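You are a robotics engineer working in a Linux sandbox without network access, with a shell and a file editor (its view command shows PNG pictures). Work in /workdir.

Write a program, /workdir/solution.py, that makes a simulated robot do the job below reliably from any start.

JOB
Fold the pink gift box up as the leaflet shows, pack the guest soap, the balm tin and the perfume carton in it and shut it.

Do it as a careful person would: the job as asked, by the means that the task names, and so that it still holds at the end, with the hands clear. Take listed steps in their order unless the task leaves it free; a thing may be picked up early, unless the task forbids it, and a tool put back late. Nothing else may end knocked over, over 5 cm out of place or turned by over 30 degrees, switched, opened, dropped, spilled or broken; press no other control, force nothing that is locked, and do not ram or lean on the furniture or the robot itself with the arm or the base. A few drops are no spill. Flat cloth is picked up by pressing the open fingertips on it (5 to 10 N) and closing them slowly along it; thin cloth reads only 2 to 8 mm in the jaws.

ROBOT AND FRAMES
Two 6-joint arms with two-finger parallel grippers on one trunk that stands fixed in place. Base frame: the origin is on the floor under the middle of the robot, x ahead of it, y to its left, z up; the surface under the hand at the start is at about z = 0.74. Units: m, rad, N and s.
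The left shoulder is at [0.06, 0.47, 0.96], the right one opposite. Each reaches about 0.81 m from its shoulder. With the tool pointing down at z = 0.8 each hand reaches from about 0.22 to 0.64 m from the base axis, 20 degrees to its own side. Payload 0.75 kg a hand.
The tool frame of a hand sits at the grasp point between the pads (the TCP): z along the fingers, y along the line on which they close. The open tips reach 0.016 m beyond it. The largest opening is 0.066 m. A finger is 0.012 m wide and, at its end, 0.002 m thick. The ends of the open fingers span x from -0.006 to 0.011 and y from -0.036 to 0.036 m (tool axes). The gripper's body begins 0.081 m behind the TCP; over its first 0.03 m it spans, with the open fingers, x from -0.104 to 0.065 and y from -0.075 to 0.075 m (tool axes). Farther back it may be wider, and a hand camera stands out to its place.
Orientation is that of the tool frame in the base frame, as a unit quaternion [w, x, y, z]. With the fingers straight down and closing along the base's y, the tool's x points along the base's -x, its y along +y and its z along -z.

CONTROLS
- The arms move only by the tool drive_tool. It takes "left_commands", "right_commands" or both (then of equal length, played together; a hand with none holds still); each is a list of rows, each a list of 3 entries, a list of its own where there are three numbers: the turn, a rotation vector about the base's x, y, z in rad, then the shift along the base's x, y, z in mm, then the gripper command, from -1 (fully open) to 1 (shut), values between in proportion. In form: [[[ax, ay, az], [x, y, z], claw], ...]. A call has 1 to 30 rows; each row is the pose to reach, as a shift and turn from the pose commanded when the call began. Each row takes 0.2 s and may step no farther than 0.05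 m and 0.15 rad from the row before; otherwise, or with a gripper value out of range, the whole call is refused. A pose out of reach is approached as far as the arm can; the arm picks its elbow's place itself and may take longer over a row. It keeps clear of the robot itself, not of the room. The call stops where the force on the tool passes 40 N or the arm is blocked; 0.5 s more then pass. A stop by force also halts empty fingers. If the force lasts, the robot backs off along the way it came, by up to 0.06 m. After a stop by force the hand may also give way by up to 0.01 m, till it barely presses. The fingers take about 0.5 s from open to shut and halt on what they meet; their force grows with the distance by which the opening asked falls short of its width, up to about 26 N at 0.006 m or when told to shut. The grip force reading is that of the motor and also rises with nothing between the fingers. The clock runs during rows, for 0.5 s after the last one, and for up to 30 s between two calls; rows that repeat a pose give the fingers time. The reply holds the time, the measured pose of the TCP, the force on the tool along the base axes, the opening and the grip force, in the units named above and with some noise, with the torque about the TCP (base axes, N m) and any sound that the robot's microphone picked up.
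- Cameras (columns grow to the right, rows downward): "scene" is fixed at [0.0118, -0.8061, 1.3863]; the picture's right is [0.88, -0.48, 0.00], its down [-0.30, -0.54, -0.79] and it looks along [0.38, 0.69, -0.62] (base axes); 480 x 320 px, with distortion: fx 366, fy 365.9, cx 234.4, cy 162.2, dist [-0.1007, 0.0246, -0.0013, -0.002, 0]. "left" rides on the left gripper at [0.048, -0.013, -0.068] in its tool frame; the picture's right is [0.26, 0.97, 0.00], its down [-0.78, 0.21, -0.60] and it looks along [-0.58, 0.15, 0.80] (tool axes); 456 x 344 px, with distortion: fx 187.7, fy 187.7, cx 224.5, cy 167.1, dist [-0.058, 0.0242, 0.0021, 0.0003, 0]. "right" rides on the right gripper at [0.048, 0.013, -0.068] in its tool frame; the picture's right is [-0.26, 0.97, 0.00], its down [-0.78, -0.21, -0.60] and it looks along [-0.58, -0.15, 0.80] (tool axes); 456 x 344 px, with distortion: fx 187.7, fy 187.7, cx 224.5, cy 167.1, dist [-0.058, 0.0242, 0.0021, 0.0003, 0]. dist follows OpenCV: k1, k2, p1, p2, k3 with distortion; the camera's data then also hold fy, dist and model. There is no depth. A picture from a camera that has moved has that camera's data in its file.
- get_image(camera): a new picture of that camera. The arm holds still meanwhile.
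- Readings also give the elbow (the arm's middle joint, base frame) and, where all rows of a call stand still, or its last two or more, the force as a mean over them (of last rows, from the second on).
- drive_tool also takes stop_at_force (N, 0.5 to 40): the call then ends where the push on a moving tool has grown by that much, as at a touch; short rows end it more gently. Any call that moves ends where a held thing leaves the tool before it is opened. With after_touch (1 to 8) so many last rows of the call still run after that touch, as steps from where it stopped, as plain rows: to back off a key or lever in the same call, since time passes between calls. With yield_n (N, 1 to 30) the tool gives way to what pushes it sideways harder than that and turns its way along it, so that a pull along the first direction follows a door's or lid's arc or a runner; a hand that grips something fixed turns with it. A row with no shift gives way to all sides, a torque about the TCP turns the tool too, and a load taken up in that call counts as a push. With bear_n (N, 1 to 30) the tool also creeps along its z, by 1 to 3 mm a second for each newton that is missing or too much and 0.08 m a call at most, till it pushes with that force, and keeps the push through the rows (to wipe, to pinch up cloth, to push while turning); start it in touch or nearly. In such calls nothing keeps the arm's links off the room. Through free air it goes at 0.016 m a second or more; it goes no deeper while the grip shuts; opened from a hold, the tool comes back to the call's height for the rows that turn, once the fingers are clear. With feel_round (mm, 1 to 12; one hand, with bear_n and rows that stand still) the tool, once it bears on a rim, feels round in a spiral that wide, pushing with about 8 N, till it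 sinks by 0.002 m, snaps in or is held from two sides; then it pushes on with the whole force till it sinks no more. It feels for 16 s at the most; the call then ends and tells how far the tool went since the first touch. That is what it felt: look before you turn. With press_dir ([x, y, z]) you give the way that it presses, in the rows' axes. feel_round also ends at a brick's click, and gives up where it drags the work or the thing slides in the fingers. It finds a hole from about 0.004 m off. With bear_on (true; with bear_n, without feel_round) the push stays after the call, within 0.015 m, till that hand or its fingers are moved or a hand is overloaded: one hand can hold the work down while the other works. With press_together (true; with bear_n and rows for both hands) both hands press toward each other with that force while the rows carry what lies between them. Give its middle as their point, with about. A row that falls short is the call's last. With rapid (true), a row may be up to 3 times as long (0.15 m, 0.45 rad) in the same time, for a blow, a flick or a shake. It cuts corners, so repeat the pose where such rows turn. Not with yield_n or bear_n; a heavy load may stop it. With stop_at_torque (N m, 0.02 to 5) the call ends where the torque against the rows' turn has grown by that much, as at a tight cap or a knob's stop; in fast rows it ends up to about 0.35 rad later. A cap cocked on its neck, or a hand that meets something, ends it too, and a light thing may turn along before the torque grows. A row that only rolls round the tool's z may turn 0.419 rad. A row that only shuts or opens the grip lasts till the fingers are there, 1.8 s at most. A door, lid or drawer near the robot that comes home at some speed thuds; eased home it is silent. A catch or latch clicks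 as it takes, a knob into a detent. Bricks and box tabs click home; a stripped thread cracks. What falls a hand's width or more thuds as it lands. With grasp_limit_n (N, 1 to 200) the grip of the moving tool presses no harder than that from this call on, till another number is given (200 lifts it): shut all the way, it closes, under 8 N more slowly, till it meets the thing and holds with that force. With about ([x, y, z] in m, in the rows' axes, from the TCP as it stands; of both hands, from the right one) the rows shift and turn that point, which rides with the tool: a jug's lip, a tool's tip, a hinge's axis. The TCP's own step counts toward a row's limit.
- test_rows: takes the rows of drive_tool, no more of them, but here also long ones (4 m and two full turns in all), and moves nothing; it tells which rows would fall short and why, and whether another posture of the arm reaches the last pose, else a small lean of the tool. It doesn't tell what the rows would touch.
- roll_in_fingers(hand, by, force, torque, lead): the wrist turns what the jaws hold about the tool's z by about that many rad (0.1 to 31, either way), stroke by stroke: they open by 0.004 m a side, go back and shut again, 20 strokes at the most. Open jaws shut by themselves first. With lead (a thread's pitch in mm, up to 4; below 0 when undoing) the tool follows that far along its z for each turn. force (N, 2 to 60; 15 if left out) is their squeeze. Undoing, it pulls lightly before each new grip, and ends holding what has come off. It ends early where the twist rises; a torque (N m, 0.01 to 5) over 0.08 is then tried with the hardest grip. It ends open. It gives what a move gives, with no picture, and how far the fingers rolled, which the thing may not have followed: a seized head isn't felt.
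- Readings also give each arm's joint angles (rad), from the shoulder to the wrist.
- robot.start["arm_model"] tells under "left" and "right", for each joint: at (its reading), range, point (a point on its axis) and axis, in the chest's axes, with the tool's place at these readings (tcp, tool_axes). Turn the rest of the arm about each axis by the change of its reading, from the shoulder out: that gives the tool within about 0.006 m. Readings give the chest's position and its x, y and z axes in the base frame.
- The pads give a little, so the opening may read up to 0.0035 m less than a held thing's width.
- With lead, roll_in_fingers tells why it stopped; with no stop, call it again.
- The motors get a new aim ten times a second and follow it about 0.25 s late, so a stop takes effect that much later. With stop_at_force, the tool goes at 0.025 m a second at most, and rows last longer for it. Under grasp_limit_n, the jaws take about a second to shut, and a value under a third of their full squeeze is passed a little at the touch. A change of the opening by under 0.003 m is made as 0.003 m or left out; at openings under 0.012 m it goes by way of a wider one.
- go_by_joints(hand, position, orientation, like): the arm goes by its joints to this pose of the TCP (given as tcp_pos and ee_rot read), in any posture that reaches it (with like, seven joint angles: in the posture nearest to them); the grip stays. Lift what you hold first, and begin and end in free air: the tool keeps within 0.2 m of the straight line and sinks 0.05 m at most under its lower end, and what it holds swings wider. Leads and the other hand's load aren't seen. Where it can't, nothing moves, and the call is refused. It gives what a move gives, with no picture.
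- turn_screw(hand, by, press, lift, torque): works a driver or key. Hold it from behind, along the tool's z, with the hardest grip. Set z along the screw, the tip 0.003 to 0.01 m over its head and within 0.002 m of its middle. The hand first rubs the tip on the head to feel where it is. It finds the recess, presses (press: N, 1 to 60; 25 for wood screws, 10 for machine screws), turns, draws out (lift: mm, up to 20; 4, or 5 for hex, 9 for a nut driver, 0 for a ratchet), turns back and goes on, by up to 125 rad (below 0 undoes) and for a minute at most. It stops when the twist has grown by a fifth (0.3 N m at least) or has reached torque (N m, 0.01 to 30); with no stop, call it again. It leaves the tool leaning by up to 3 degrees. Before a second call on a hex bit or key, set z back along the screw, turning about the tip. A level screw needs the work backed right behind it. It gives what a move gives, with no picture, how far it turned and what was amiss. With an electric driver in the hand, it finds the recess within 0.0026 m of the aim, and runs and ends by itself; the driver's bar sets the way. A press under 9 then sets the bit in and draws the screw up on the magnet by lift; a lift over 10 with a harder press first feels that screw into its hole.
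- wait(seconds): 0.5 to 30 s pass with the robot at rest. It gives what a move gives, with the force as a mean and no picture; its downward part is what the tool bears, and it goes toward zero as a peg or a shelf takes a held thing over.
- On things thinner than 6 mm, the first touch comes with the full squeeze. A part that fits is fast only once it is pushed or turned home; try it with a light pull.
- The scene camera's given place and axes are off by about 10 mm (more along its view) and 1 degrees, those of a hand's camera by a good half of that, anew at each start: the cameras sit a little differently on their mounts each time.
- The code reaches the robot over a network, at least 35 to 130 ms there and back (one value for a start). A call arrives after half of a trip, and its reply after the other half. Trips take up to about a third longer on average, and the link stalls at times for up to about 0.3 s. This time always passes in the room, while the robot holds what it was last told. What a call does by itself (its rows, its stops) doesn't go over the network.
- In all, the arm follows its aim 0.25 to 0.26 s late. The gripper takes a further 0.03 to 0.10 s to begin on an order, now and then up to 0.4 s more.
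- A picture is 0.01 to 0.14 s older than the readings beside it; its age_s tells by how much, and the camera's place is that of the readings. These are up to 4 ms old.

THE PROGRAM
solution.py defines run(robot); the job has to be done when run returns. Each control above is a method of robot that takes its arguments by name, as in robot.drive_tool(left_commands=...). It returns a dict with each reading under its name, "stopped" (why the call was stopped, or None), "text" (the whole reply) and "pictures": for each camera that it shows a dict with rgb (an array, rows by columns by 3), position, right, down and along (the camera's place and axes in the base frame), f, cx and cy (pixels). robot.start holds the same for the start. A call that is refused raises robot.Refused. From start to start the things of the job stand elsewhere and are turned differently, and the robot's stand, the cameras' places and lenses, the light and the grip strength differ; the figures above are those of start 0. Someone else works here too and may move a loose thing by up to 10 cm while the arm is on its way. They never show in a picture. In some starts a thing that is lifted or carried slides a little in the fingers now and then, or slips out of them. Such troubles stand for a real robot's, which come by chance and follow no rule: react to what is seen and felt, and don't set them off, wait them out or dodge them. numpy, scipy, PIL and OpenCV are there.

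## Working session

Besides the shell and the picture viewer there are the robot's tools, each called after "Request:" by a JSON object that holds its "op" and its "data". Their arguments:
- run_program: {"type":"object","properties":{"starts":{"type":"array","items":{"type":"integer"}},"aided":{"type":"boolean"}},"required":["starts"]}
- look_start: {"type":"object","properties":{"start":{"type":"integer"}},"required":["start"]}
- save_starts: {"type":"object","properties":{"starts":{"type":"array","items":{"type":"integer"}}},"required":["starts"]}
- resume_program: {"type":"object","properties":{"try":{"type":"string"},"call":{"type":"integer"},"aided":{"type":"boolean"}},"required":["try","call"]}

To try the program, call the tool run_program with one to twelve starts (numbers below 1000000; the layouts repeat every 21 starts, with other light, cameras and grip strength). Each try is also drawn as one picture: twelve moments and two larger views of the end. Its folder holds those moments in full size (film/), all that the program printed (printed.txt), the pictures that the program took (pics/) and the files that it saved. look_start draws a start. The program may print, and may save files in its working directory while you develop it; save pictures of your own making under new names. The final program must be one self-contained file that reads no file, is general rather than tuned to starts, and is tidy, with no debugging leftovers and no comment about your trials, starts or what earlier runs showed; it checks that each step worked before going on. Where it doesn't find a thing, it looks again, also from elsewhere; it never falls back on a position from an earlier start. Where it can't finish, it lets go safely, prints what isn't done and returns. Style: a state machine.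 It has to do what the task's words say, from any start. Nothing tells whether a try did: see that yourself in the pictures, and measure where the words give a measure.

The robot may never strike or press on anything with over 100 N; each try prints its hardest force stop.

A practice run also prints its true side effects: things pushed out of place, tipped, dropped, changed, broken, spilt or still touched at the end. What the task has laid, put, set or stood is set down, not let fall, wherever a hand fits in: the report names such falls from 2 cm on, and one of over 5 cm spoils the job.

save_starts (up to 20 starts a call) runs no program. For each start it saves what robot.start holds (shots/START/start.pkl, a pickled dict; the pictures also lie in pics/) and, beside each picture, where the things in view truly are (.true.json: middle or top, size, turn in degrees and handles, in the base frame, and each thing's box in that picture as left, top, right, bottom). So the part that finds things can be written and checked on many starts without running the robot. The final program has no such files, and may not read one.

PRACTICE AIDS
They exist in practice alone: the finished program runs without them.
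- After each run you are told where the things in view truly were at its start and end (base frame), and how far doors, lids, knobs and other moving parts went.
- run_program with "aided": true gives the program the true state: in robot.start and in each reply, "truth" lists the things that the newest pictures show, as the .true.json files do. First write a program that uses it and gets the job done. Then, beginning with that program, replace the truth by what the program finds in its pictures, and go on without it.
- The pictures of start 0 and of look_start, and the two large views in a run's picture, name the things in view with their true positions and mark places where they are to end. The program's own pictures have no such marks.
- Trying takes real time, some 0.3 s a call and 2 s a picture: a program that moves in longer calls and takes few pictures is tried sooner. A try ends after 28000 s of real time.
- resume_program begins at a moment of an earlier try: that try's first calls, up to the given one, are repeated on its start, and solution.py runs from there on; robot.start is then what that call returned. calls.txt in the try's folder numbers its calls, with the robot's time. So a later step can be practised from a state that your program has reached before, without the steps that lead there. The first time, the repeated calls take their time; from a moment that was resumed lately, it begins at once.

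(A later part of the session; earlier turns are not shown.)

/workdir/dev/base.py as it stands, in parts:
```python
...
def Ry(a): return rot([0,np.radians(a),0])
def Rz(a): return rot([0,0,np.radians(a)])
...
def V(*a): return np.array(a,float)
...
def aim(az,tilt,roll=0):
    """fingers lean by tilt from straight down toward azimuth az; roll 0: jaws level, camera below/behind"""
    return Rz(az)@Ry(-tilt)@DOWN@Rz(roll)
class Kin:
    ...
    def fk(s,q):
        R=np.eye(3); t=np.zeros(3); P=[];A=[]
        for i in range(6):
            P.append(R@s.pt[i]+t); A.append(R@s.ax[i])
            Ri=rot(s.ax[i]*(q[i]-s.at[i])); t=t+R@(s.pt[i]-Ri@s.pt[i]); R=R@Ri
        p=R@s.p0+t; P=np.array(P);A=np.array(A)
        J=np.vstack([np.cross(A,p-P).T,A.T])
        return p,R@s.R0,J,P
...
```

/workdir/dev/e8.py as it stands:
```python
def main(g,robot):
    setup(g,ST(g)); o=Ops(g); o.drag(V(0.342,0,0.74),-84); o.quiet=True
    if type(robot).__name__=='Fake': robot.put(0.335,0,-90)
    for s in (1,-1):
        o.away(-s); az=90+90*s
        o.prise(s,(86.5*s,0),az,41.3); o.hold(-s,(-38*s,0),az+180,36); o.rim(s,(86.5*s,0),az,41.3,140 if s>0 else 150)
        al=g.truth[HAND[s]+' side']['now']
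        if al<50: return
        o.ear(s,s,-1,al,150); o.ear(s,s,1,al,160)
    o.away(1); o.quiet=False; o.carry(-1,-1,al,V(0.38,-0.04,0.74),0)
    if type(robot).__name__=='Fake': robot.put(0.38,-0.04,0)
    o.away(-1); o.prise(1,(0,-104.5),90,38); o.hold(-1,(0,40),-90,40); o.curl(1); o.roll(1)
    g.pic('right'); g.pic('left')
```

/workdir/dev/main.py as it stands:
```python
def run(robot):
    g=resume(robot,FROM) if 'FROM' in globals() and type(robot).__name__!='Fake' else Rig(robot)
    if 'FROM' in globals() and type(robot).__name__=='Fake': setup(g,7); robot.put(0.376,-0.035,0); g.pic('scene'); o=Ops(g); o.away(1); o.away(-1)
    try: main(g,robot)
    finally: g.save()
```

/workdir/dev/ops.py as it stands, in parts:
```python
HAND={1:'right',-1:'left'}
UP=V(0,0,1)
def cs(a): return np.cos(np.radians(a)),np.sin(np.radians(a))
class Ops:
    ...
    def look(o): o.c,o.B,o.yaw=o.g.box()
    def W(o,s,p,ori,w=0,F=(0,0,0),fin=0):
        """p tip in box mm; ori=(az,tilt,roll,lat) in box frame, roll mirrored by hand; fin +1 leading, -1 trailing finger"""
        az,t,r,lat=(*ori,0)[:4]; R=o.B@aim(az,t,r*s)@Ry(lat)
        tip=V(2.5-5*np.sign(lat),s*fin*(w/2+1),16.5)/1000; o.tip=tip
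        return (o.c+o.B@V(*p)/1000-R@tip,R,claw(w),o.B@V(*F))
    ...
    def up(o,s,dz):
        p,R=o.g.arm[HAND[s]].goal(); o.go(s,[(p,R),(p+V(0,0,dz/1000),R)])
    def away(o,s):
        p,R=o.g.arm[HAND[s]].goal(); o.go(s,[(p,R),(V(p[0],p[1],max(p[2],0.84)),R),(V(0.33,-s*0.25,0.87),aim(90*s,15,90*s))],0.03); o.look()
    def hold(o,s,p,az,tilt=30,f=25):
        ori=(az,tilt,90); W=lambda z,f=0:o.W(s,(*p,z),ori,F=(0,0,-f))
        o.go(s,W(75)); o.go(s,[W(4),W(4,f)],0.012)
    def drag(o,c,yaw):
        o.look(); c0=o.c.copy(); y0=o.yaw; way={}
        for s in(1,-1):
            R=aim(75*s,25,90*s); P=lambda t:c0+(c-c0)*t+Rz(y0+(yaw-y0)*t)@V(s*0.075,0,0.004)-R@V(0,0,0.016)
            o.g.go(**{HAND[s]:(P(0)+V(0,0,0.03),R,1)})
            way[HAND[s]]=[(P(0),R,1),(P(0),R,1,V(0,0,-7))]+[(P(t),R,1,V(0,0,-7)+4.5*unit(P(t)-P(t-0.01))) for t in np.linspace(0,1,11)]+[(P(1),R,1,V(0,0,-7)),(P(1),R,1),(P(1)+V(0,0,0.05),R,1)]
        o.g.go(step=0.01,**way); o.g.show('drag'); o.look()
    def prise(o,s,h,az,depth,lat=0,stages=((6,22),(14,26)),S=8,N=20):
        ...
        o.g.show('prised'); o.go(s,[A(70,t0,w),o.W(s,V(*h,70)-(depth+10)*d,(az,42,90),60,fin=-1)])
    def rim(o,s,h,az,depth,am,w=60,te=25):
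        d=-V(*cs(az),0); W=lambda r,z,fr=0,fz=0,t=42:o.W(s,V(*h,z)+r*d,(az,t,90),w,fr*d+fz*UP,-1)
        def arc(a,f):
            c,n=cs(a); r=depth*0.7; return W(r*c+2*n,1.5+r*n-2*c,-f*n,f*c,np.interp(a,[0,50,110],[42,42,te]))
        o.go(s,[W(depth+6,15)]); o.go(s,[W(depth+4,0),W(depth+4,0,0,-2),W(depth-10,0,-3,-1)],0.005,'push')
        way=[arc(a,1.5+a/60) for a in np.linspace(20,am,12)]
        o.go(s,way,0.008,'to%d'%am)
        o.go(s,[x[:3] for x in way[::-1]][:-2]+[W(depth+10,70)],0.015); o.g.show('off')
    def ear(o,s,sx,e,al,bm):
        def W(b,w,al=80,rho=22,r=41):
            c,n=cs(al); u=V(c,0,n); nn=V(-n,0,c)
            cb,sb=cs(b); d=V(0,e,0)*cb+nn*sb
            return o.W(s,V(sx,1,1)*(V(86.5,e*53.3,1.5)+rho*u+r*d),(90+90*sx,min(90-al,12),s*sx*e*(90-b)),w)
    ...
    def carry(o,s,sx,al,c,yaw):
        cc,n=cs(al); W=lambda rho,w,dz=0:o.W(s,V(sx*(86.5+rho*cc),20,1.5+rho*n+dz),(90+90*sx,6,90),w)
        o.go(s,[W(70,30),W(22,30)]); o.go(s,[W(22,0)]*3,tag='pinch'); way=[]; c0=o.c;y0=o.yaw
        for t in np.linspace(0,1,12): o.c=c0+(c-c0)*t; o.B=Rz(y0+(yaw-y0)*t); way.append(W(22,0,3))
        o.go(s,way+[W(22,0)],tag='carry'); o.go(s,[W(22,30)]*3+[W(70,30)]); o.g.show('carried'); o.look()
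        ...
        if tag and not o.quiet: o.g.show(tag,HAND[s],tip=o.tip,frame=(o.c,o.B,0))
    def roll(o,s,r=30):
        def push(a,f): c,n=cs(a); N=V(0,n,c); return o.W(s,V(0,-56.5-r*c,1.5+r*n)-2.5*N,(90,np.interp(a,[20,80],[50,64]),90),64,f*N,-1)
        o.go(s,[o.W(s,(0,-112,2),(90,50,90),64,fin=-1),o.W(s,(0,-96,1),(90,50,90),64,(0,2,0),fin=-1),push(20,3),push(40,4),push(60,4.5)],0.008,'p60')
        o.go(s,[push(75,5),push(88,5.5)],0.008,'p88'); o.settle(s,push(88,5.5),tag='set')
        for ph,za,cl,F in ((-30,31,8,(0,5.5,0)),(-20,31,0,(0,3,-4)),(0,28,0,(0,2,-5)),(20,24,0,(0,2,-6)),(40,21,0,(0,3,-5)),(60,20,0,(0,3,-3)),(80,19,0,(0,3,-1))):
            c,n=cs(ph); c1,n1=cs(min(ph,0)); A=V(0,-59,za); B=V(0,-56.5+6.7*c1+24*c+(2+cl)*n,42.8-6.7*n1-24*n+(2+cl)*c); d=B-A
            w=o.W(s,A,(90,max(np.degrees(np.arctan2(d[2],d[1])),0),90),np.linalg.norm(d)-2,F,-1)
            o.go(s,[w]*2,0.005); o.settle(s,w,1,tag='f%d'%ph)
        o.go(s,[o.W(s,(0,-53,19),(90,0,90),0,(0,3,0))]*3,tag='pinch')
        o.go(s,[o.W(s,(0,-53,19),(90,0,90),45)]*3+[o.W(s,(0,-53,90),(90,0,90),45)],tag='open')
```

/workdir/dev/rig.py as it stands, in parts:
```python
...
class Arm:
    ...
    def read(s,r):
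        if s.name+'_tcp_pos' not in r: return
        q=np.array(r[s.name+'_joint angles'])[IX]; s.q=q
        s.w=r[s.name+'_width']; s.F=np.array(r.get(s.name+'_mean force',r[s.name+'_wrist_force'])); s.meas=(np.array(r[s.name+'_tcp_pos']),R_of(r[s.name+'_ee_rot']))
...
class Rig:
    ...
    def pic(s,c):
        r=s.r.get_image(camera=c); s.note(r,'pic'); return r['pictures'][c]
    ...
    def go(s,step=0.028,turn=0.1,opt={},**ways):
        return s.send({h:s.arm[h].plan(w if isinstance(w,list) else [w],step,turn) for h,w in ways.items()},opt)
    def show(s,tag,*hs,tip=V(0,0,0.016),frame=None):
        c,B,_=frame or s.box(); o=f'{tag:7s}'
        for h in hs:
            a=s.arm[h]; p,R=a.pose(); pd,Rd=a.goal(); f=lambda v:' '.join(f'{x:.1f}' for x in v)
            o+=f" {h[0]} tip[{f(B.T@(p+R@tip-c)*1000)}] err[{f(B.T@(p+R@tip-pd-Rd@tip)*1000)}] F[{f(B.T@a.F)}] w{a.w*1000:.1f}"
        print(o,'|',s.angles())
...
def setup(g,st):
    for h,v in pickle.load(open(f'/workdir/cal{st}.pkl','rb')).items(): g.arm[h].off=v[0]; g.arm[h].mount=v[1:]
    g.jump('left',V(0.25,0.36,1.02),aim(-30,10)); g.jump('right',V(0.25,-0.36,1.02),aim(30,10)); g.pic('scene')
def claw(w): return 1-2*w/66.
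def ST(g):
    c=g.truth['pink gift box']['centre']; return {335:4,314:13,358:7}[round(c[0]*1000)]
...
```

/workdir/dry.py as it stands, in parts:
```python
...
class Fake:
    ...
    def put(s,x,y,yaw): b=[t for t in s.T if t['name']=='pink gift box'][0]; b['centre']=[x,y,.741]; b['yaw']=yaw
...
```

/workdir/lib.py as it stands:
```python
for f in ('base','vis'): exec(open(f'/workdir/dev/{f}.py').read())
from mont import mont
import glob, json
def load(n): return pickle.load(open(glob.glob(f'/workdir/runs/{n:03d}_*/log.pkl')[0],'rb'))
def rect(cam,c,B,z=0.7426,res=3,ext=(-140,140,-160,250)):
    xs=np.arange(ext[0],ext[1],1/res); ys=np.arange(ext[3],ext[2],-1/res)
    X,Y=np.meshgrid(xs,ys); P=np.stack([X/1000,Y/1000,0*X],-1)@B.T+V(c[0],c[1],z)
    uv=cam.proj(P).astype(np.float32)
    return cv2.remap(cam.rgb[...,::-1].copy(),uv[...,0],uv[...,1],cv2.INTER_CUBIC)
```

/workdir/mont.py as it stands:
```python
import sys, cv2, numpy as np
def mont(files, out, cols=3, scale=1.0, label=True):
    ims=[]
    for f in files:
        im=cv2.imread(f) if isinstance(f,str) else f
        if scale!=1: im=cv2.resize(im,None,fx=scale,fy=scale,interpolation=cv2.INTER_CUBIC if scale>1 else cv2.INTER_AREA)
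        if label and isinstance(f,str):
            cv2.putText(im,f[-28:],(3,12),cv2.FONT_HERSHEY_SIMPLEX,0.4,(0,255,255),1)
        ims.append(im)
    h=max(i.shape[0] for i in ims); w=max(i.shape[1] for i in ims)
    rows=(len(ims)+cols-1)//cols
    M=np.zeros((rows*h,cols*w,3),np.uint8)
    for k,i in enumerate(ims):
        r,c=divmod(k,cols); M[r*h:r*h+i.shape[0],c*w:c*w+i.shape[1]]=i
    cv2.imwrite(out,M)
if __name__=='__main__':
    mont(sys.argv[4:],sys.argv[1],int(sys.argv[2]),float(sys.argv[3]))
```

Request:
{"op": "resume_program", "data": {"try": "023_start7", "call": 103, "aided": true}}

```text
start 7: the program ran to its end; ended at 296 s after 11 calls; force stops 1, the hardest at 40 N; side effects: gb box is still touched; gb box inner is still touched; picture: runs/024_start7/film.png
truly, at the start (base frame, m): pink gift box middle [0.358, -0.003, 0.741], turned -103.0 degrees; guest soap middle [0.497, 0.285, 0.749], turned 79.0 degrees; pink gift box inside top [0.36, -0.003, 0.743], turned -103.0 degrees; balm tin middle [0.397, 0.256, 0.749], turned 164.0 degrees; perfume carton middle [0.477, -0.241, 0.75], turned -8.0 degrees; pink gift box right side middle [0.335, -0.108, 0.741], turned to 0.0 degrees (shut 90.0, open 0.0); pink gift box right back ear middle [0.41, -0.124, 0.741], turned to 0.0 degrees (shut 90.0, open 0.0); pink gift box right front ear middle [0.258, -0.09, 0.741], turned to -0.0 degrees (shut 90.0, open 0.0); pink gift box back wall middle [0.434, -0.02, 0.741], turned to -0.0 degrees (shut 90.0, open 0.0); pink gift box front wall middle [0.283, 0.014, 0.741], turned to -0.0 degrees (shut 90.0, open 0.0); pink gift box wall top middle [0.26, 0.019, 0.741], turned to -0.0 degrees (shut 90.0, open 0.0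); pink gift box right lid wing middle [0.485, -0.13, 0.741], turned to 0.0 degrees (shut 90.0, open 0.0); pink gift box inner wall middle [0.237, 0.024, 0.741], turned to 0.0 degrees (shut 90.0, open 0.0); pink gift box lid middle [0.504, -0.035, 0.741], turned to -0.0 degrees (shut 90.0, open 0.0); pink gift box left side middle [0.382, 0.102, 0.741], turned to 0.0 degrees (shut 90.0, open 0.0); pink gift box left back ear middle [0.456, 0.085, 0.741], turned to 0.0 degrees (shut 90.0, open 0.0)
truly, at the end (base frame, m): pink gift box middle [0.377, -0.032, 0.741], turned 1.0 degrees; guest soap middle [0.497, 0.285, 0.749], turned 79.0 degrees; pink gift box inside top [0.377, -0.031, 0.743], turned 1.0 degrees; balm tin middle [0.397, 0.256, 0.749], turned 164.0 degrees; perfume carton middle [0.477, -0.241, 0.75], turned -8.0 degrees; pink gift box wall top middle [0.377, -0.082, 0.783], turned to 68.9 degrees (shut 90.0, open 0.0); pink gift box inner wall middle [0.377, -0.058, 0.788], turned to 5.8 degrees (shut 90.0, open 0.0); pink gift box back wall middle [0.376, 0.045, 0.741], turned to 0.1 degrees (shut 90.0, open 0.0); pink gift box front wall middle [0.377, -0.087, 0.762], turned to 95.5 degrees (shut 90.0, open 0.0); pink gift box right back ear middle [0.444, 0.025, 0.766], turned to 82.1 degrees (shut 90.0, open 0.0); pink gift box left back ear middle [0.309, 0.023, 0.766], turned to 82.3 degrees (shut 90.0, open 0.0); pink gift box right front ear middle [0.448, -0.068, 0.765], turned to 129.4 degrees (shut 90.0, open 0.0); pink gift box lid middle [0.375, 0.117, 0.742], turned to -0.0 degrees (shut 90.0, open 0.0); pink gift box right side middle [0.467, -0.031, 0.762], turned to 79.0 degrees (shut 90.0, open 0.0); pink gift box left side middle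 [0.286, -0.033, 0.762], turned to 79.4 degrees (shut 90.0, open 0.0); pink gift box right lid wing middle [0.472, 0.12, 0.742], turned to 0.0 degrees (shut 90.0, open 0.0)
truly, parts that move: pink gift box right side turns from 90 (shut) to 0 (open) degrees: 0 at the start, 0 to 79 on the way, 79 at the end; pink gift box right back ear turns from 90 (shut) to 0 (open) degrees: 0 at the start, 0 to 82.1 on the way, 82.1 at the end; pink gift box right front ear turns from 90 (shut) to 0 (open) degrees: -0 at the start, -0 to 129.4 on the way, 129.4 at the end; pink gift box back wall turns from 90 (shut) to 0 (open) degrees: -0 at the start, -0 to 0.1 on the way, 0.1 at the end; pink gift box front wall turns from 90 (shut) to 0 (open) degrees: -0 at the start, -0 to 98 on the way, 95.5 at the end; pink gift box wall top turns from 90 (shut) to 0 (open) degrees: -0 at the start, -0 to 118 on the way, 68.9 at the end; pink gift box right lid wing turns from 90 (shut) to 0 (open) degrees: 0 at the start, 0 to 0 on the way, 0 at the end; pink gift box inner wall turns from 90 (shut) to 0 (open) degrees: 0 at the start, -0.1 to 12.5 on the way, 5.8 at the end
p60     r tip[3.8 -75.0 27.1] err[3.8 -1.3 0.8] F[1.5 -4.2 1.1] w65.0 | (376,-33,1) 1 t0 FW=56 IW=1 LBE=82 LFE=77 LS=72 RBE=82 RFE=77 RS=70 WT=59
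p88     r tip[0.5 -57.4 32.2] err[0.5 2.6 0.8] F[-3.8 -8.2 4.3] w65.0 | (376,-33,1) 1 t0 FW=91 LFE=105 LS=71 RFE=106 RS=69 WT=50
set     r tip[-0.8 -58.0 31.2] err[-0.8 2.1 -0.2] F[0.0 -5.1 -6.1] w64.8 | (376,-33,1) 1 t0 FW=90 LFE=104 RFE=105 WT=49
f-30    r tip[-4.5 -59.2 24.4] err[-4.5 -0.2 -6.6] F[0.6 -2.3 4.7] w41.5 | (376,-33,1) 1 t0 FW=88 LFE=106 LS=70 RFE=107 WT=57
f-20    r tip[-2.3 -58.1 27.8] err[-2.3 0.9 -3.2] F[-0.1 1.3 -1.1] w37.7 | (376,-33,1) 1 t0 FW=95 IW=2 LFE=124 LS=77 RFE=125 RS=76 WT=67
f0      r tip[-0.8 -58.4 32.0] err[-0.8 0.6 4.0] F[-16.2 -17.5 27.0] w34.5 | (376,-33,1) 1 t0 FW=96 IW=7 LFE=128 LS=79 RFE=129 RS=79 WT=68
  !! stopped in row 2 (right hand): the force on the tool passed its limit at 40 N (the reading []
```

View /workdir/runs/024_start7/film.png

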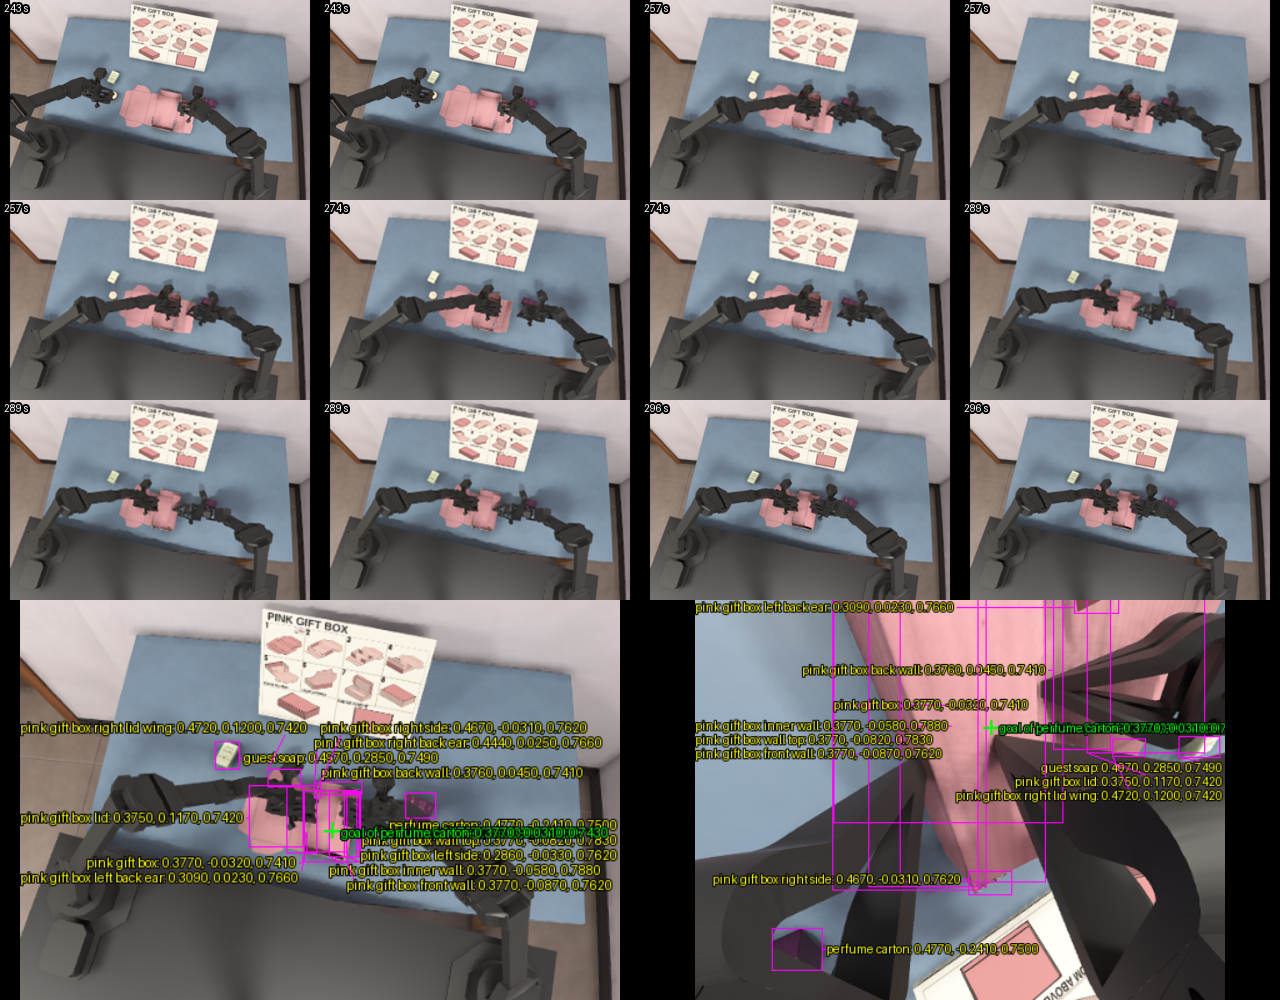

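```bash
cd /workdir && python3 - <<'E'
exec(open('/workdir/lib.py').read())
L=load(24)
for l in L[1:]: 
    r=l['r']; print(r.get('clock'),l['q']['right'].round(2),((l['qd']['right']-l['q']['right'])*1000).round(),((l['qc']['right']-l['q']['right'])*1000).round(),r['right_wrist_force'],r['left_wrist_force'],r['right_finger_force'])
print(L[-1]['r']['stopped'])
E
```

```text
285.9 [ 0.56  0.63  2.    1.72  0.82 -1.04] [5. 2. 4. 2. 5. 3.] [27. -7. -1. 13. 15. -1.] [1.5, -4.2, 1.1] [-2.8, 3.6, 31.0] 1.3
287.1 [ 0.57  0.66  1.98  1.79  0.89 -1.09] [-6.  0.  8.  6.  5.  1.] [ 32.  -6. -12.  15.  13.  -3.] [-3.8, -8.2, 4.3] [-2.7, 3.0, 30.3] 0.8
287.9 [ 0.57  0.66  1.99  1.8   0.9  -1.09] [-6. -2. -1.  1. -5. -6.] [22. -8.  2. 14.  7. -1.] [1.2, -1.9, 3.2] [-2.5, 3.4, 31.6] 0.4
288.6 [ 0.57  0.66  1.99  1.81  0.89 -1.1 ] [ -6.  -2.  -1. -12.  -0.   8.] [ 18. -38. -14.   2.  -2.   0.] [0.0, -5.1, -6.1] [-2.6, 2.2, 30.8] 0.6
290.0 [ 0.61  0.62  1.96  1.69  0.76 -0.96] [-10.  17.   4.  -7.  -3.  -1.] [ 19. -19.  -9.  -1.  -5.  -1.] [-2.3, -6.4, 3.0] [-2.6, 2.5, 29.3] 0.0
290.8 [ 0.6   0.65  1.97  1.68  0.75 -0.97] [ -5. -13.  -2.   2.   1.   8.] [10. -7.  4.  3. -3. -1.] [0.6, -2.3, 4.7] [-2.1, 1.6, 31.5] 1.0
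292.4 [ 0.7   0.58  1.86  1.1   0.54 -0.33] [-7. -7.  0.  8. -3. -1.] [ -2. -22.  -5.   3. -12.  -2.] [-0.9, -0.9, 1.5] [-2.9, 1.9, 28.1] 0.8
293.2 [ 0.7   0.58  1.86  1.11  0.53 -0.34] [-5. -7.  0. -2.  1. 15.] [-11. -27.  -4.   9. -10.   5.] [-0.1, 1.3, -1.1] [-1.0, 1.9, 29.2] 1.0
294.4 [0.76 0.58 1.75 0.63 0.56 0.17] [  2.  12.  -9. -17.  -7.  17.] [ -4.  22. -12. -16.  -9.  16.] [-11.5, -14.0, 22.9] [-0.9, 1.4, 28.3] 0.2
295.1 [0.77 0.58 1.74 0.62 0.56 0.17] [-1. 10. -3. -3. -5. 14.] [ -6.  30. -14. -15. -22.  26.] [-16.2, -17.5, 27.0] [-1.7, 2.3, 28.2] 0.2
296.0 [0.77 0.58 1.73 0.59 0.57 0.19] [  26.   35.  -55. -175.   38.  200.] [  22.   56.  -65. -187.   31.  212.] [2.7, -1.0, 5.4] [-3.1, 4.0, 5.1] 0.0
stopped in row 2 (right hand): the force on the tool passed its limit at 40 N (the readings are from after the stop); the commanded pose is now the measured one
```

```bash
cd /workdir && python3 - <<'E'
exec(open('/workdir/lib.py').read())
exec(open('/workdir/dev/rig.py').read())
L=load(22); cal=pickle.load(open('cal7.pkl','rb'))
K={h:Kin(L[0]['r']['arm_model'][h],V(0,0,.96)) for h in cal}
pv=None
for i,l in enumerate(L):
    T=l['truth']; v=[round(T[n]['now']) if n in T else None for n in('right side','right front ear','right back ear','left side','left front ear','left back ear')]
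    if v!=pv:
        b=T['pink gift box']; c=V(*b['centre'][:2],.74); B=Rz(b['yaw']); o=''
        for h in cal:
            p,R=K[h].fk(l['q'][h]+cal[h][0])[:2]; o+=f" {h[0]}{(B.T@(p+R@V(.0025,0,.0165)-c)*1000).round()} w{l['w'][h]*1000:.0f} F{(B.T@l['r'].get(h+'_wrist_force',V(0,0,0))).round()}"
        print(i,l['r'].get('clock'),v,o)
    pv=v
E
```

```text
0 0.0 [0, 0, 0, 0, None, 0]  l[-239.  -73.  286.] w66 F[ 0. -0. -1.] r[ 81.  -1. 225.] w66 F[-1. -0. -0.]
2 3.4 [0, 0, 0, 0, 0, 0]  l[-329. -187.  261.] w66 F[2. 5. 4.] r[371. -25. 260.] w66 F[-4.  3.  3.]
11 27.1 [25, 0, 0, 0, 0, 0]  l[-240.  -36.  118.] w0 F[ 3.  7. -4.] r[104.  -2.  10.] w44 F[11. -6. 25.]
12 28.3 [6, 0, 0, 0, 0, 0]  l[-240.  -36.  118.] w0 F[ 4.  6. -3.] r[105.  -2.   3.] w45 F[-2.  1. 14.]
17 38.0 [40, 0, 0, 0, 0, 0]  l[-237.  -37.  118.] w0 F[ 3.  7. -3.] r[98. -1. 13.] w49 F[12. -7. 24.]
18 39.9 [12, 0, 0, 0, 0, 0]  l[-237.  -37.  118.] w0 F[ 4.  7. -3.] r[102.  -1.   4.] w52 F[-3.  3. 14.]
24 54.1 [15, 0, 0, 0, 0, 0]  l[-39.  -1.   2.] w0 F[ 0.  0. 30.] r[94.  4. 22.] w60 F[ 6. -2.  2.]
25 57.4 [137, -4, -4, 0, 0, 0]  l[-39.  -1.   2.] w0 F[-1. -1. 28.] r[40.  2. 34.] w60 F[11. -6.  8.]
26 60.9 [70, -1, -1, 0, 0, 0]  l[-39.  -1.   2.] w0 F[-2. -1. 30.] r[114.   1.  93.] w60 F[-5.  6. -5.]
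29 71.4 [80, 1, -1, 0, 0, 0]  l[-39.  -1.   2.] w0 F[-1. -0. 29.] r[ 90. -95.  23.] w2 F[ 9. -3.  3.]
30 77.8 [80, 149, -1, 0, 0, 0]  l[-39.  -1.   2.] w0 F[-0. -1. 29.] r[ 69. -18.  27.] w2 F[-7.  4. -2.]
31 81.8 [80, 77, -1, 0, 0, 0]  l[-39.  -1.   2.] w0 F[-1. -1. 28.] r[ 50. -63.  30.] w2 F[-10.   4.  -4.]
32 83.8 [70, 77, -1, 0, 0, 0]  l[-39.  -1.   2.] w0 F[-1. -0. 28.] r[ 60. -61.  76.] w24 F[-9.  3. -4.]
34 90.7 [79, 77, 1, 0, 0, 0]  l[-39.  -1.   2.] w0 F[-0. -1. 28.] r[91. 94. 21.] w2 F[ 7. -7.  2.]
35 97.3 [80, 77, 128, 0, 0, 0]  l[-39.  -0.   2.] w0 F[-0. -1. 29.] r[58. 27. 27.] w2 F[-10.   6.  -5.]
36 99.3 [79, 77, 158, 0, 0, 0]  l[-39.  -0.   2.] w0 F[-1. -1. 29.] r[75. 15. 25.] w2 F[-9.  6. -7.]
37 103.2 [80, 77, 82, 0, 0, 0]  l[-39.  -0.   2.] w0 F[-1. -1. 28.] r[50. 58. 29.] w2 F[ 9. -7.  1.]
38 105.2 [70, 77, 82, 0, 0, 0]  l[-39.  -0.   2.] w0 F[-2. -1. 28.] r[60. 59. 74.] w24 F[-9.  6. -4.]
49 128.7 [70, 77, 82, 34, 0, 0]  l[-98.  -1.  11.] w50 F[-7. -5. 21.] r[288.  17. 117.] w24 F[-5.  5. -3.]
50 130.6 [70, 77, 82, 6, 0, 0]  l[-102.   -0.    2.] w50 F[5. 7. 8.] r[288.  17. 117.] w24 F[-4.  6. -3.]
51 133.2 [70, 77, 82, 9, 0, 0]  l[-106.    3.   24.] w60 F[ 7.  7. -5.] r[286.  11. 117.] w24 F[-5.  6. -3.]
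56 145.5 [70, 77, 82, 18, 0, 0]  l[-93.  -0.  20.] w60 F[-6. -5.  4.] r[39. -0.  2.] w0 F[ 0. -0. 29.]
57 148.7 [70, 77, 82, 142, -12, -12]  l[-36.  -1.  33.] w60 F[-17. -13.  17.] r[39. -0.  2.] w0 F[ 0.  0. 26.]
58 152.1 [70, 77, 82, 72, -4, -5]  l[-113.    1.   93.] w60 F[ 4.  6. -5.] r[39. -0.  2.] w0 F[ 1.  1. 30.]
61 162.3 [70, 77, 82, 79, 0, -5]  l[-89. -93.  24.] w2 F[-3. -2.  2.] r[39. -0.  2.] w0 F[ 1.  0. 29.]
62 168.5 [70, 77, 82, 79, 150, -5]  l[-71. -16.  27.] w2 F[1. 2. 3.] r[39. -0.  2.] w0 F[ 2. -0. 28.]
63 172.4 [70, 77, 82, 80, 77, -5]  l[-50. -62.  31.] w2 F[ 9.  6. -6.] r[39. -0.  2.] w0 F[ 1.  1. 29.]
64 174.4 [70, 77, 82, 72, 77, -5]  l[-59. -62.  78.] w24 F[-0. -1. -6.] r[39. -0.  2.] w0 F[ 1.  2. 29.]
66 181.2 [70, 77, 82, 81, 77, -1]  l[-93.  95.  22.] w2 F[ -7. -10.   3.] r[39. -0.  2.] w0 F[ 1. -0. 28.]
67 187.8 [70, 77, 82, 80, 77, 128]  l[-59.  30.  28.] w2 F[ 8. 10. -5.] r[39. -0.  2.] w0 F[ 2.  1. 29.]
68 189.8 [70, 77, 82, 80, 77, 159]  l[-77.  16.  24.] w2 F[ 8. 10. -5.] r[39. -0.  2.] w0 F[ 2.  1. 29.]
69 193.8 [70, 77, 82, 80, 77, 83]  l[-52.  60.  30.] w2 F[-7. -7.  2.] r[39. -0.  2.] w0 F[ 1.  1. 27.]
70 195.9 [70, 77, 82, 72, 77, 82]  l[-58.  59.  78.] w24 F[ 3.  5. -4.] r[39. -0.  2.] w0 F[ 0.  1. 28.]
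73 205.9 [70, 77, 82, 83, 77, 82]  l[-90.  19.  23.] w2 F[-6. -6.  2.] r[287.   8. 117.] w0 F[-5.  5. -3.]
74 211.3 [70, 77, 82, 84, 77, 82]  l[-88.  19.  24.] w2 F[-4. 10.  7.] r[ -47. -207.  117.] w0 F[ 6.  6. -3.]
75 213.2 [70, 77, 82, 72, 77, 82]  l[-104.   18.   64.] w30 F[  4. -10.  -4.] r[ -47. -207.  117.] w0 F[ 6.  5. -4.]
95 259.3 [68, 82, 82, 70, 82, 82]  l[-2. 41.  2.] w0 F[ 2. -0. 30.] r[  1. -50.  77.] w62 F[-4. -7.  4.]
96 260.3 [67, 82, 82, 69, 82, 82]  l[-2. 41.  2.] w0 F[ 2. -1. 26.] r[  0. -49.  67.] w60 F[-2. -5. 14.]
97 261.6 [67, 78, 82, 69, 78, 82]  l[-2. 40.  2.] w0 F[ 1. -0. 28.] r[  1. -53.  33.] w62 F[-4. -4.  3.]
98 263.4 [67, 78, 82, 69, 77, 82]  l[-1. 41.  2.] w0 F[ 1. -0. 30.] r[   1. -101.   51.] w61 F[ 1. -0.  2.]
100 267.1 [66, 86, 82, 68, 86, 82]  l[-1. 41.  2.] w0 F[ 1.  0. 28.] r[ -1. -40.  44.] w65 F[ -3. -12.   3.]
103 268.6 [64, 90, 82, 66, 90, 82]  l[-2. 40.  2.] w0 F[ 0.  1. 28.] r[ -1. -46.  41.] w40 F[ 1. -6. 10.]
104 269.8 [64, 87, 82, 66, 87, 82]  l[-2. 40.  2.] w0 F[ 1.  0. 30.] r[ -1. -47.  32.] w36 F[ 1. -7. -4.]
105 271.5 [64, 88, 82, 66, 88, 82]  l[-2. 40.  2.] w0 F[ 1.  0. 31.] r[ -1. -46.  29.] w33 F[ 2. -4. -6.]
106 272.6 [64, 89, 82, 66, 89, 82]  l[-2. 40.  2.] w0 F[ 1.  1. 28.] r[ -2. -47.  26.] w28 F[ -4. -10.   2.]
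107 273.8 [64, 90, 82, 66, 90, 82]  l[-2. 40.  2.] w0 F[ 1.  0. 30.] r[ -2. -48.  23.] w22 F[ -4. -11.   4.]
108 274.9 [64, 92, 82, 66, 92, 82]  l[-1. 41.  2.] w0 F[ 1.  1. 30.] r[ -3. -51.  20.] w15 F[ -5. -12.   2.]
109 275.9 [64, 94, 82, 66, 94, 82]  l[-1. 41.  2.] w0 F[ 2.  1. 30.] r[ -2. -55.  20.] w7 F[ -6. -12.   2.]
110 277.1 [64, 95, 82, 66, 95, 82]  l[-1. 41.  2.] w0 F[ 0.  2. 29.] r[ -2. -57.  20.] w2 F[ -8. -17.   6.]
111 279.2 [64, 79, 82, 66, 79, 82]  l[-1. 41.  2.] w0 F[ 1. -0. 30.] r[  1. -55.  89.] w45 F[ 1.  1. -5.]
112 None [64, 78, 82, 66, 78, 82]  l[-1. 41.  2.] w0 F[0. 0. 0.] r[  1. -55.  89.] w45 F[0. 0. 0.]
```

```bash
cd /workdir
python3 - <<'E'
s=open('dev/ops.py').read()
s=s.replace("def rim(o,s,h,az,depth,am,w=60,te=25):","def rim(o,s,h,az,depth,am,w=60,te=25,lat=0,ex=0):").replace("(az,t,90),w,fr*d+fz*UP,-1)","(az,t,90,lat),w,fr*d+fz*UP,-1)")
s=s.replace("way=[arc(a,1.5+a/60) for a in np.linspace(20,am,12)]\n        o.go(s,way,0.008,'to%d'%am)","way=[arc(a,1.5+a/60+np.interp(a,[130,145],[0,ex])) for a in np.linspace(20,am,14)]\n        o.go(s,way,0.008); o.g.show('to%d'%am,HAND[s],tip=o.tip,frame=(o.c,o.B,0))")
open('dev/ops.py','w').write(s)
open('dev/e8.py','w').write('''def main(g,robot):
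    setup(g,ST(g)); o=Ops(g); o.drag(V(0.342,0,0.74),-84); o.quiet=True
    if type(robot).__name__=='Fake': robot.put(0.335,0,-90)
    for s in (1,-1):
        o.away(-s); az=90+90*s
        o.prise(s,(82.3*s,152),az,32.7,lat=-25); o.hold(-s,(-38*s,135),az+180,40); o.rim(s,(82.3*s,152),az,32.7,178,w=50,lat=-15,ex=2); o.away(-s)
        o.prise(s,(86.5*s,0),az,41.3); o.hold(-s,(-42*s,0),az+180,36); o.rim(s,(86.5*s,0),az,41.3,168,ex=5)
        al=g.truth[HAND[s]+' side']['now']
        if al<50: return
        o.ear(s,s,-1,al,160); o.ear(s,s,1,al,160)
    o.away(1); o.quiet=False; o.carry(-1,-1,al,V(0.38,-0.04,0.74),0)
    if type(robot).__name__=='Fake': robot.put(0.38,-0.04,0)
    o.away(-1); o.quiet=True; o.prise(1,(0,-104.5),90,38)
    o.go(1,o.W(1,(0,-160,20),(90,42,90),50,fin=-1))
    o.hold(-1,(0,-68),-90,40); o.rim(1,(0,-97.8),90,44.7,50,w=50,te=42); o.rim(1,(0,-97.8),90,44.7,125,w=0,te=42); o.up(-1,70); o.look()
    o.hold(-1,(0,40),-90,40); o.quiet=False; o.roll(1)
    g.pic('right'); g.pic('left')
''')
E
./mk.sh dev/base.py dev/rig.py dev/ops.py dev/e8.py dev/main.py; python3 dry.py 2>&1| grep -v '|' | tail
```

```text
(no output)
```

Request:
{"op": "run_program", "data": {"starts": [7], "aided": true}}

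```text
start 7: the program ran to its end; ended at 107 s after 45 calls; force stops 1, the hardest at 40 N; side effects: gb box is still touched; gb box right side is still touched; picture: runs/025_start7/film.png
truly, at the start (base frame, m): pink gift box middle [0.358, -0.003, 0.741], turned -103.0 degrees; guest soap middle [0.497, 0.285, 0.749], turned 79.0 degrees; pink gift box inside top [0.36, -0.003, 0.743], turned -103.0 degrees; balm tin middle [0.397, 0.256, 0.749], turned 164.0 degrees; perfume carton middle [0.477, -0.241, 0.75], turned -8.0 degrees; pink gift box right side middle [0.335, -0.108, 0.741], turned to 0.0 degrees (shut 90.0, open 0.0); pink gift box right back ear middle [0.41, -0.124, 0.741], turned to 0.0 degrees (shut 90.0, open 0.0); pink gift box right front ear middle [0.258, -0.09, 0.741], turned to -0.0 degrees (shut 90.0, open 0.0); pink gift box back wall middle [0.434, -0.02, 0.741], turned to -0.0 degrees (shut 90.0, open 0.0); pink gift box front wall middle [0.283, 0.014, 0.741], turned to -0.0 degrees (shut 90.0, open 0.0); pink gift box wall top middle [0.26, 0.019, 0.741], turned to -0.0 degrees (shut 90.0, open 0.0); pink gift box right lid wing middle [0.485, -0.13, 0.741], turned to 0.0 degrees (shut 90.0, open 0.0); pink gift box inner wall middle [0.237, 0.024, 0.741], turned to 0.0 degrees (shut 90.0, open 0.0); pink gift box lid middle [0.504, -0.035, 0.741], turned to -0.0 degrees (shut 90.0, open 0.0); pink gift box left side middle [0.382, 0.102, 0.741], turned to 0.0 degrees (shut 90.0, open 0.0); pink gift box left back ear middle [0.456, 0.085, 0.741], turned to 0.0 degrees (shut 90.0, open 0.0)
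truly, at the end (base frame, m): pink gift box middle [0.353, 0.006, 0.741], turned -95.0 degrees; guest soap middle [0.497, 0.285, 0.749], turned 79.0 degrees; pink gift box inside top [0.355, 0.006, 0.743], turned -95.0 degrees; balm tin middle [0.397, 0.256, 0.749], turned 164.0 degrees; perfume carton middle [0.477, -0.241, 0.75], turned -8.0 degrees; pink gift box right side middle [0.347, -0.063, 0.753], turned to 145.9 degrees (shut 90.0, open 0.0); pink gift box left side middle [0.362, 0.113, 0.741], turned to 0.0 degrees (shut 90.0, open 0.0); pink gift box right back ear middle [0.421, -0.075, 0.762], turned to -27.3 degrees (shut 90.0, open 0.0); pink gift box right front ear middle [0.271, -0.063, 0.763], turned to -27.3 degrees (shut 90.0, open 0.0); pink gift box front wall middle [0.276, 0.013, 0.742], turned to 0.0 degrees (shut 90.0, open 0.0); pink gift box back wall middle [0.43, 0.0, 0.741], turned to 0.0 degrees (shut 90.0, open 0.0); pink gift box left back ear middle [0.438, 0.107, 0.742], turned to 0.0 degrees (shut 90.0, open 0.0); pink gift box left front ear middle [0.283, 0.12, 0.742], turned to 0.0 degrees (shut 90.0, open 0.0); pink gift box wall top middle [0.252, 0.015, 0.742], turned to -0.0 degrees (shut 90.0, open 0.0); pink gift box inner wall middle [0.229, 0.017, 0.742], turned to -0.0 degrees (shut 90.0, open 0.0); pink gift box right lid wing middle [0.497, -0.087, 0.756], turned to 91.0 degrees (shut 90.0, open 0.0)
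truly, parts that move: pink gift box right side turns from 90 (shut) to 0 (open) degrees: 0 at the start, 0 to 145.9 on the way, 145.9 at the end; pink gift box right back ear turns from 90 (shut) to 0 (open) degrees: 0 at the start, -27.3 to 0 on the way, -27.3 at the end; pink gift box right front ear turns from 90 (shut) to 0 (open) degrees: -0 at the start, -27.3 to -0 on the way, -27.3 at the end; pink gift box back wall turns from 90 (shut) to 0 (open) degrees: -0 at the start, -0.1 to -0 on the way, 0 at the end; pink gift box front wall turns from 90 (shut) to 0 (open) degrees: -0 at the start, -0 to -0 on the way, 0 at the end; pink gift box wall top turns from 90 (shut) to 0 (open) degrees: -0 at the start, -0 to -0 on the way, -0 at the end; pink gift box right lid wing turns from 90 (shut) to 0 (open) degrees: 0 at the start, 0 to 172 on the way, 91 at the end; pink gift box inner wall turns from 90 (shut) to 0 (open) degrees: 0 at the start, 0 to 0 on the way, -0 at the end
drag    | (347,2,2) -94 t0 
prised  | (351,3,2) -95 t0 RLW=12
to178   r tip[65.3 152.4 5.0] err[5.8 0.4 0.7] F[15.8 -13.7 20.8] w50.5 | (351,3,2) -95 t0 RLW=172
off     | (351,3,2) -95 t0 RLW=91
prised  | (353,6,2) -95 t0 RS=12
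  !! stopped in row 16 (right hand): the force on the tool passed its limit at 40 N (the readin []
```

```bash
cd /workdir
python3 - <<'E'
s=open('dev/ops.py').read()
s=s[:s.index('    def roll')]+'''    def wall(o,s,sx,al,w,rho=16,f=0,fx=0,t=None):
        c,n=cs(al); t=min(90-al,10) if t is None else t
        R=o.B@Ry(sx*t)@aim(-90,25,0); o.tip=V(2.5,0,16.5)/1000
        return (o.c+o.B@V(sx*(86.5+rho*c),8+max(rho-16,0)*0.3,1.5+rho*n)/1000-R@o.tip,R,claw(w),o.B@V(-sx*fx,0,-f))
    def grab(o,s,sx,al):
        o.go(s,[o.wall(s,sx,al,30,75),o.wall(s,sx,al,30)]); o.go(s,[o.wall(s,sx,al,0)]*3+[o.wall(s,sx,al,0,f=20)],tag='grab')
    def roll(o,s,r=31):
        def push(a,f): c,n=cs(a); N=V(0,n,c); return o.W(s,V(0,-56.5-r*c,1.5+r*n)-2.5*N,(90,np.interp(a,[20,80],[50,58]),90),64,f*N,-1)
        def fold(ph,za,cl,F,L=24):
            c,n=cs(ph); c1,n1=cs(min(ph,0)); A=V(0,-59,za); B=V(0,-56.5+6.7*c1+L*c+(2+cl)*n,42.8-6.7*n1-L*n+(2+cl)*c); d=B-A
            return o.W(s,A,(90,max(np.degrees(np.arctan2(d[2],d[1])),0),90),np.linalg.norm(d)-2,F,-1)
        o.grab(-s,-1,71); o.go(-s,[o.wall(-s,-1,91,0,f=20,fx=4,t=-5)],tag='upright')
        o.go(s,[o.W(s,(0,-115,2),(90,50,90),64,fin=-1),o.W(s,(0,-96,1),(90,50,90),64,(0,2,0),fin=-1),push(20,3),push(40,4)],0.008,'p40')
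        o.go(s,[push(60,4.5),push(75,5),push(88,5.5)],0.008,'p88')
        o.go(s,[fold(-22,32,10,(0,5.5,0),20)]*2,0.005,'over'); o.go(s,[fold(-22,32,0,(0,4,-12),20)]*2,0.005,'press')
        o.go(-s,[o.wall(-s,-1,90,0)]+[o.wall(-s,-1,90,16)]*3+[o.wall(-s,-1,90,16,75)],tag='let')
        o.grab(-s,1,78); o.go(s,[fold(-22,32,8,(0,5.5,0),20)]*2,0.005,'ease'); o.go(-s,[o.wall(-s,1,91,0,f=20,fx=4,t=-5)],tag='upright')
        for ph,za,F in ((-12,32,(0,4,-2)),(5,28,(0,2,-5)),(22,24,(0,2,-6)),(40,21,(0,3,-5)),(60,20,(0,3,-3)),(80,19,(0,3,-1))):
            o.go(s,[fold(ph,za,0,F)]*2,0.005,tag='f%d'%ph)
        o.go(s,[o.W(s,(0,-53,19),(90,0,90),0,(0,3,0))]*3,tag='pinch')
        o.go(s,[o.W(s,(0,-53,19),(90,0,90),45)]*3+[o.W(s,(0,-53,90),(90,0,90),45)],tag='open')
        o.go(-s,[o.wall(-s,1,90,0)]+[o.wall(-s,1,90,16)]*3+[o.wall(-s,1,90,16,75)],tag='let')
'''
open('dev/ops.py','w').write(s)
s=open('dev/e8.py').read()
s=s.replace('168,ex=5','141').replace('o.ear(s,s,-1,al,160)','o.ear(s,s,-1,al,150)').replace('(0,-68)','(0,-66)').replace('o.rim(1,(0,-97.8),90,44.7,50,w=50,te=42); o.rim(1,(0,-97.8),90,44.7,125,w=0,te=42)','o.rim(1,(0,-97.8),90,44.7,50,w=50,te=42); o.rim(1,(0,-97.8),90,44.7,158,w=0,te=35)').replace("o.hold(-1,(0,40),-90,40); ","")
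open('dev/e8.py','w').write(s)
E
./mk.sh dev/base.py dev/rig.py dev/ops.py dev/e8.py dev/main.py; python3 dry.py 2>&1| grep -v '|' | tail
```

```text
    ~~~~^^^^^^^^^^^^^^^^^^^^^^^^^^^^^^^^^^^^^^^^^^^^^^
  File "/workdir/solution.py", line 160, in go
    r=o.g.go(step=step,**{HAND[s]:way},**k)
  File "/workdir/solution.py", line 119, in go
    return s.send({h:s.arm[h].plan(w if isinstance(w,list) else [w],step,turn) for h,w in ways.items()},opt)
                     ~~~~~~~~~~~~~^^^^^^^^^^^^^^^^^^^^^^^^^^^^^^^^^^^^^^^^^^^^
  File "/workdir/solution.py", line 62, in plan
    if e>2e-3: raise Exception(f'{s.name} unreachable {p} {e} {q}')
               ^^^^^^^^^^^^^^^^^^^^^^^^^^^^^^^^^^^^^^^^^^^^^^^^^^^^
Exception: left unreachable [ 0.4849 -0.0096  0.8306] 0.019823472083644388 [ 0.7138  1.2217  0.2824  0.4392  1.4467 -0.8384]
```

```bash
cd /workdir && sed -i 's/0.38,-0.04/0.345,-0.01/g' dev/e8.py && sed -i 's/t=min(90-al,10) if t/t=min(90-al,6) if t/' dev/ops.py && sed -i 's/0.376,-0.035/0.345,-0.01/' dev/main.py
./mk.sh dev/base.py dev/rig.py dev/ops.py dev/e8.py dev/main.py; python3 dry.py 2>&1| grep -v '|' | tail
```

```text
  CLEAR hand/platform/table [134.  -8.  47.] wrist 0.28 dq 0.0 ['roll230', 'grab224']
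  CLEAR hand/platform/table [117.   5.  49.] wrist 0.38 dq 0.19 ['main256', 'roll230']
  CLEAR hand/platform/table [36.  8. 49.] wrist 0.39 dq 0.04 ['main256', 'roll234']
  CLEAR hand/platform/table [  7. 108.  49.] wrist 0.57 dq 0.07 ['main256', 'roll237']
  CLEAR hand/platform/table [  0. 107.  49.] wrist 0.67 dq 0.12 ['main256', 'roll237']
  CLEAR hand/platform/table [-12. 107.  49.] wrist 0.74 dq 0.09 ['main256', 'roll237']
  CLEAR hand/platform/table [-18. 106.  49.] wrist 0.93 dq 0.11 ['main256', 'roll237']
  CLEAR hand/platform/table [-20. 106.  49.] wrist 0.97 dq 0.04 ['main256', 'roll238']
  CLEAR hand/platform/table [-27. 106.  49.] wrist 0.97 dq 0.04 ['main256', 'roll239']
  CLEAR hand/platform/table [-19. 133.  49.] wrist 0.66 dq 0.04 ['main256', 'roll240']
```

```bash
cd /workdir && sed -i 's/0.345,-0.01/0.365,0.0/g' dev/e8.py dev/main.py && python3 - <<'E'
s=open('dev/ops.py').read()
i=s.index('    def roll'); a,b=s[:i],s[i:]
b=b.replace('(-s,-1,','(-s,Q,').replace('(-s,1,','(-s,-1,').replace('(-s,Q,','(-s,1,')
a=a.replace('aim(-90,25,0)','aim(-90,33,0)').replace('8+max(rho-16,0)*0.3','10+max(rho-16,0)*0.3')
open('dev/ops.py','w').write(a+b)
E
./mk.sh dev/base.py dev/rig.py dev/ops.py dev/e8.py dev/main.py; python3 dry.py 2>&1| grep -v '|' | tail
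```

```text
  CLEAR hand/platform/table [-10. 125.  17.] wrist 0.47 dq 0.08 ['main255', 'rim196']
  CLEAR hand/platform/table [-10. 125.  19.] wrist 0.47 dq 0.08 ['main255', 'rim197']
  CLEAR hand/platform/table [ 3. 34. 44.] wrist 1.03 dq 0.04 ['main256', 'roll239']
  CLEAR hand/platform/table [ 4. 26. 44.] wrist 0.31 dq 0.06 ['main256', 'roll240']
```

```bash
cd /workdir && sed -i 's/lat=0,ex=0)/lat=0,ex=0,rr=0.7)/; s/r=depth\*0.7;/r=depth*rr;/' dev/ops.py && sed -i 's/158,w=0,te=35/155,w=0,te=42,rr=0.52,ex=3/' dev/e8.py
./mk.sh dev/base.py dev/rig.py dev/ops.py dev/e8.py dev/main.py; python3 dry.py 2>&1| grep -v '|' | tail
```

```text
  CLEAR hand/platform/table [ 10. 125.  16.] wrist 0.53 dq 0.03 ['main255', 'rim196']
  CLEAR hand/platform/table [ 10. 125.  19.] wrist 0.53 dq 0.04 ['main255', 'rim197']
  CLEAR hand/platform/table [ 3. 34. 44.] wrist 1.03 dq 0.04 ['main256', 'roll239']
  CLEAR hand/platform/table [ 4. 26. 44.] wrist 0.31 dq 0.06 ['main256', 'roll240']
```

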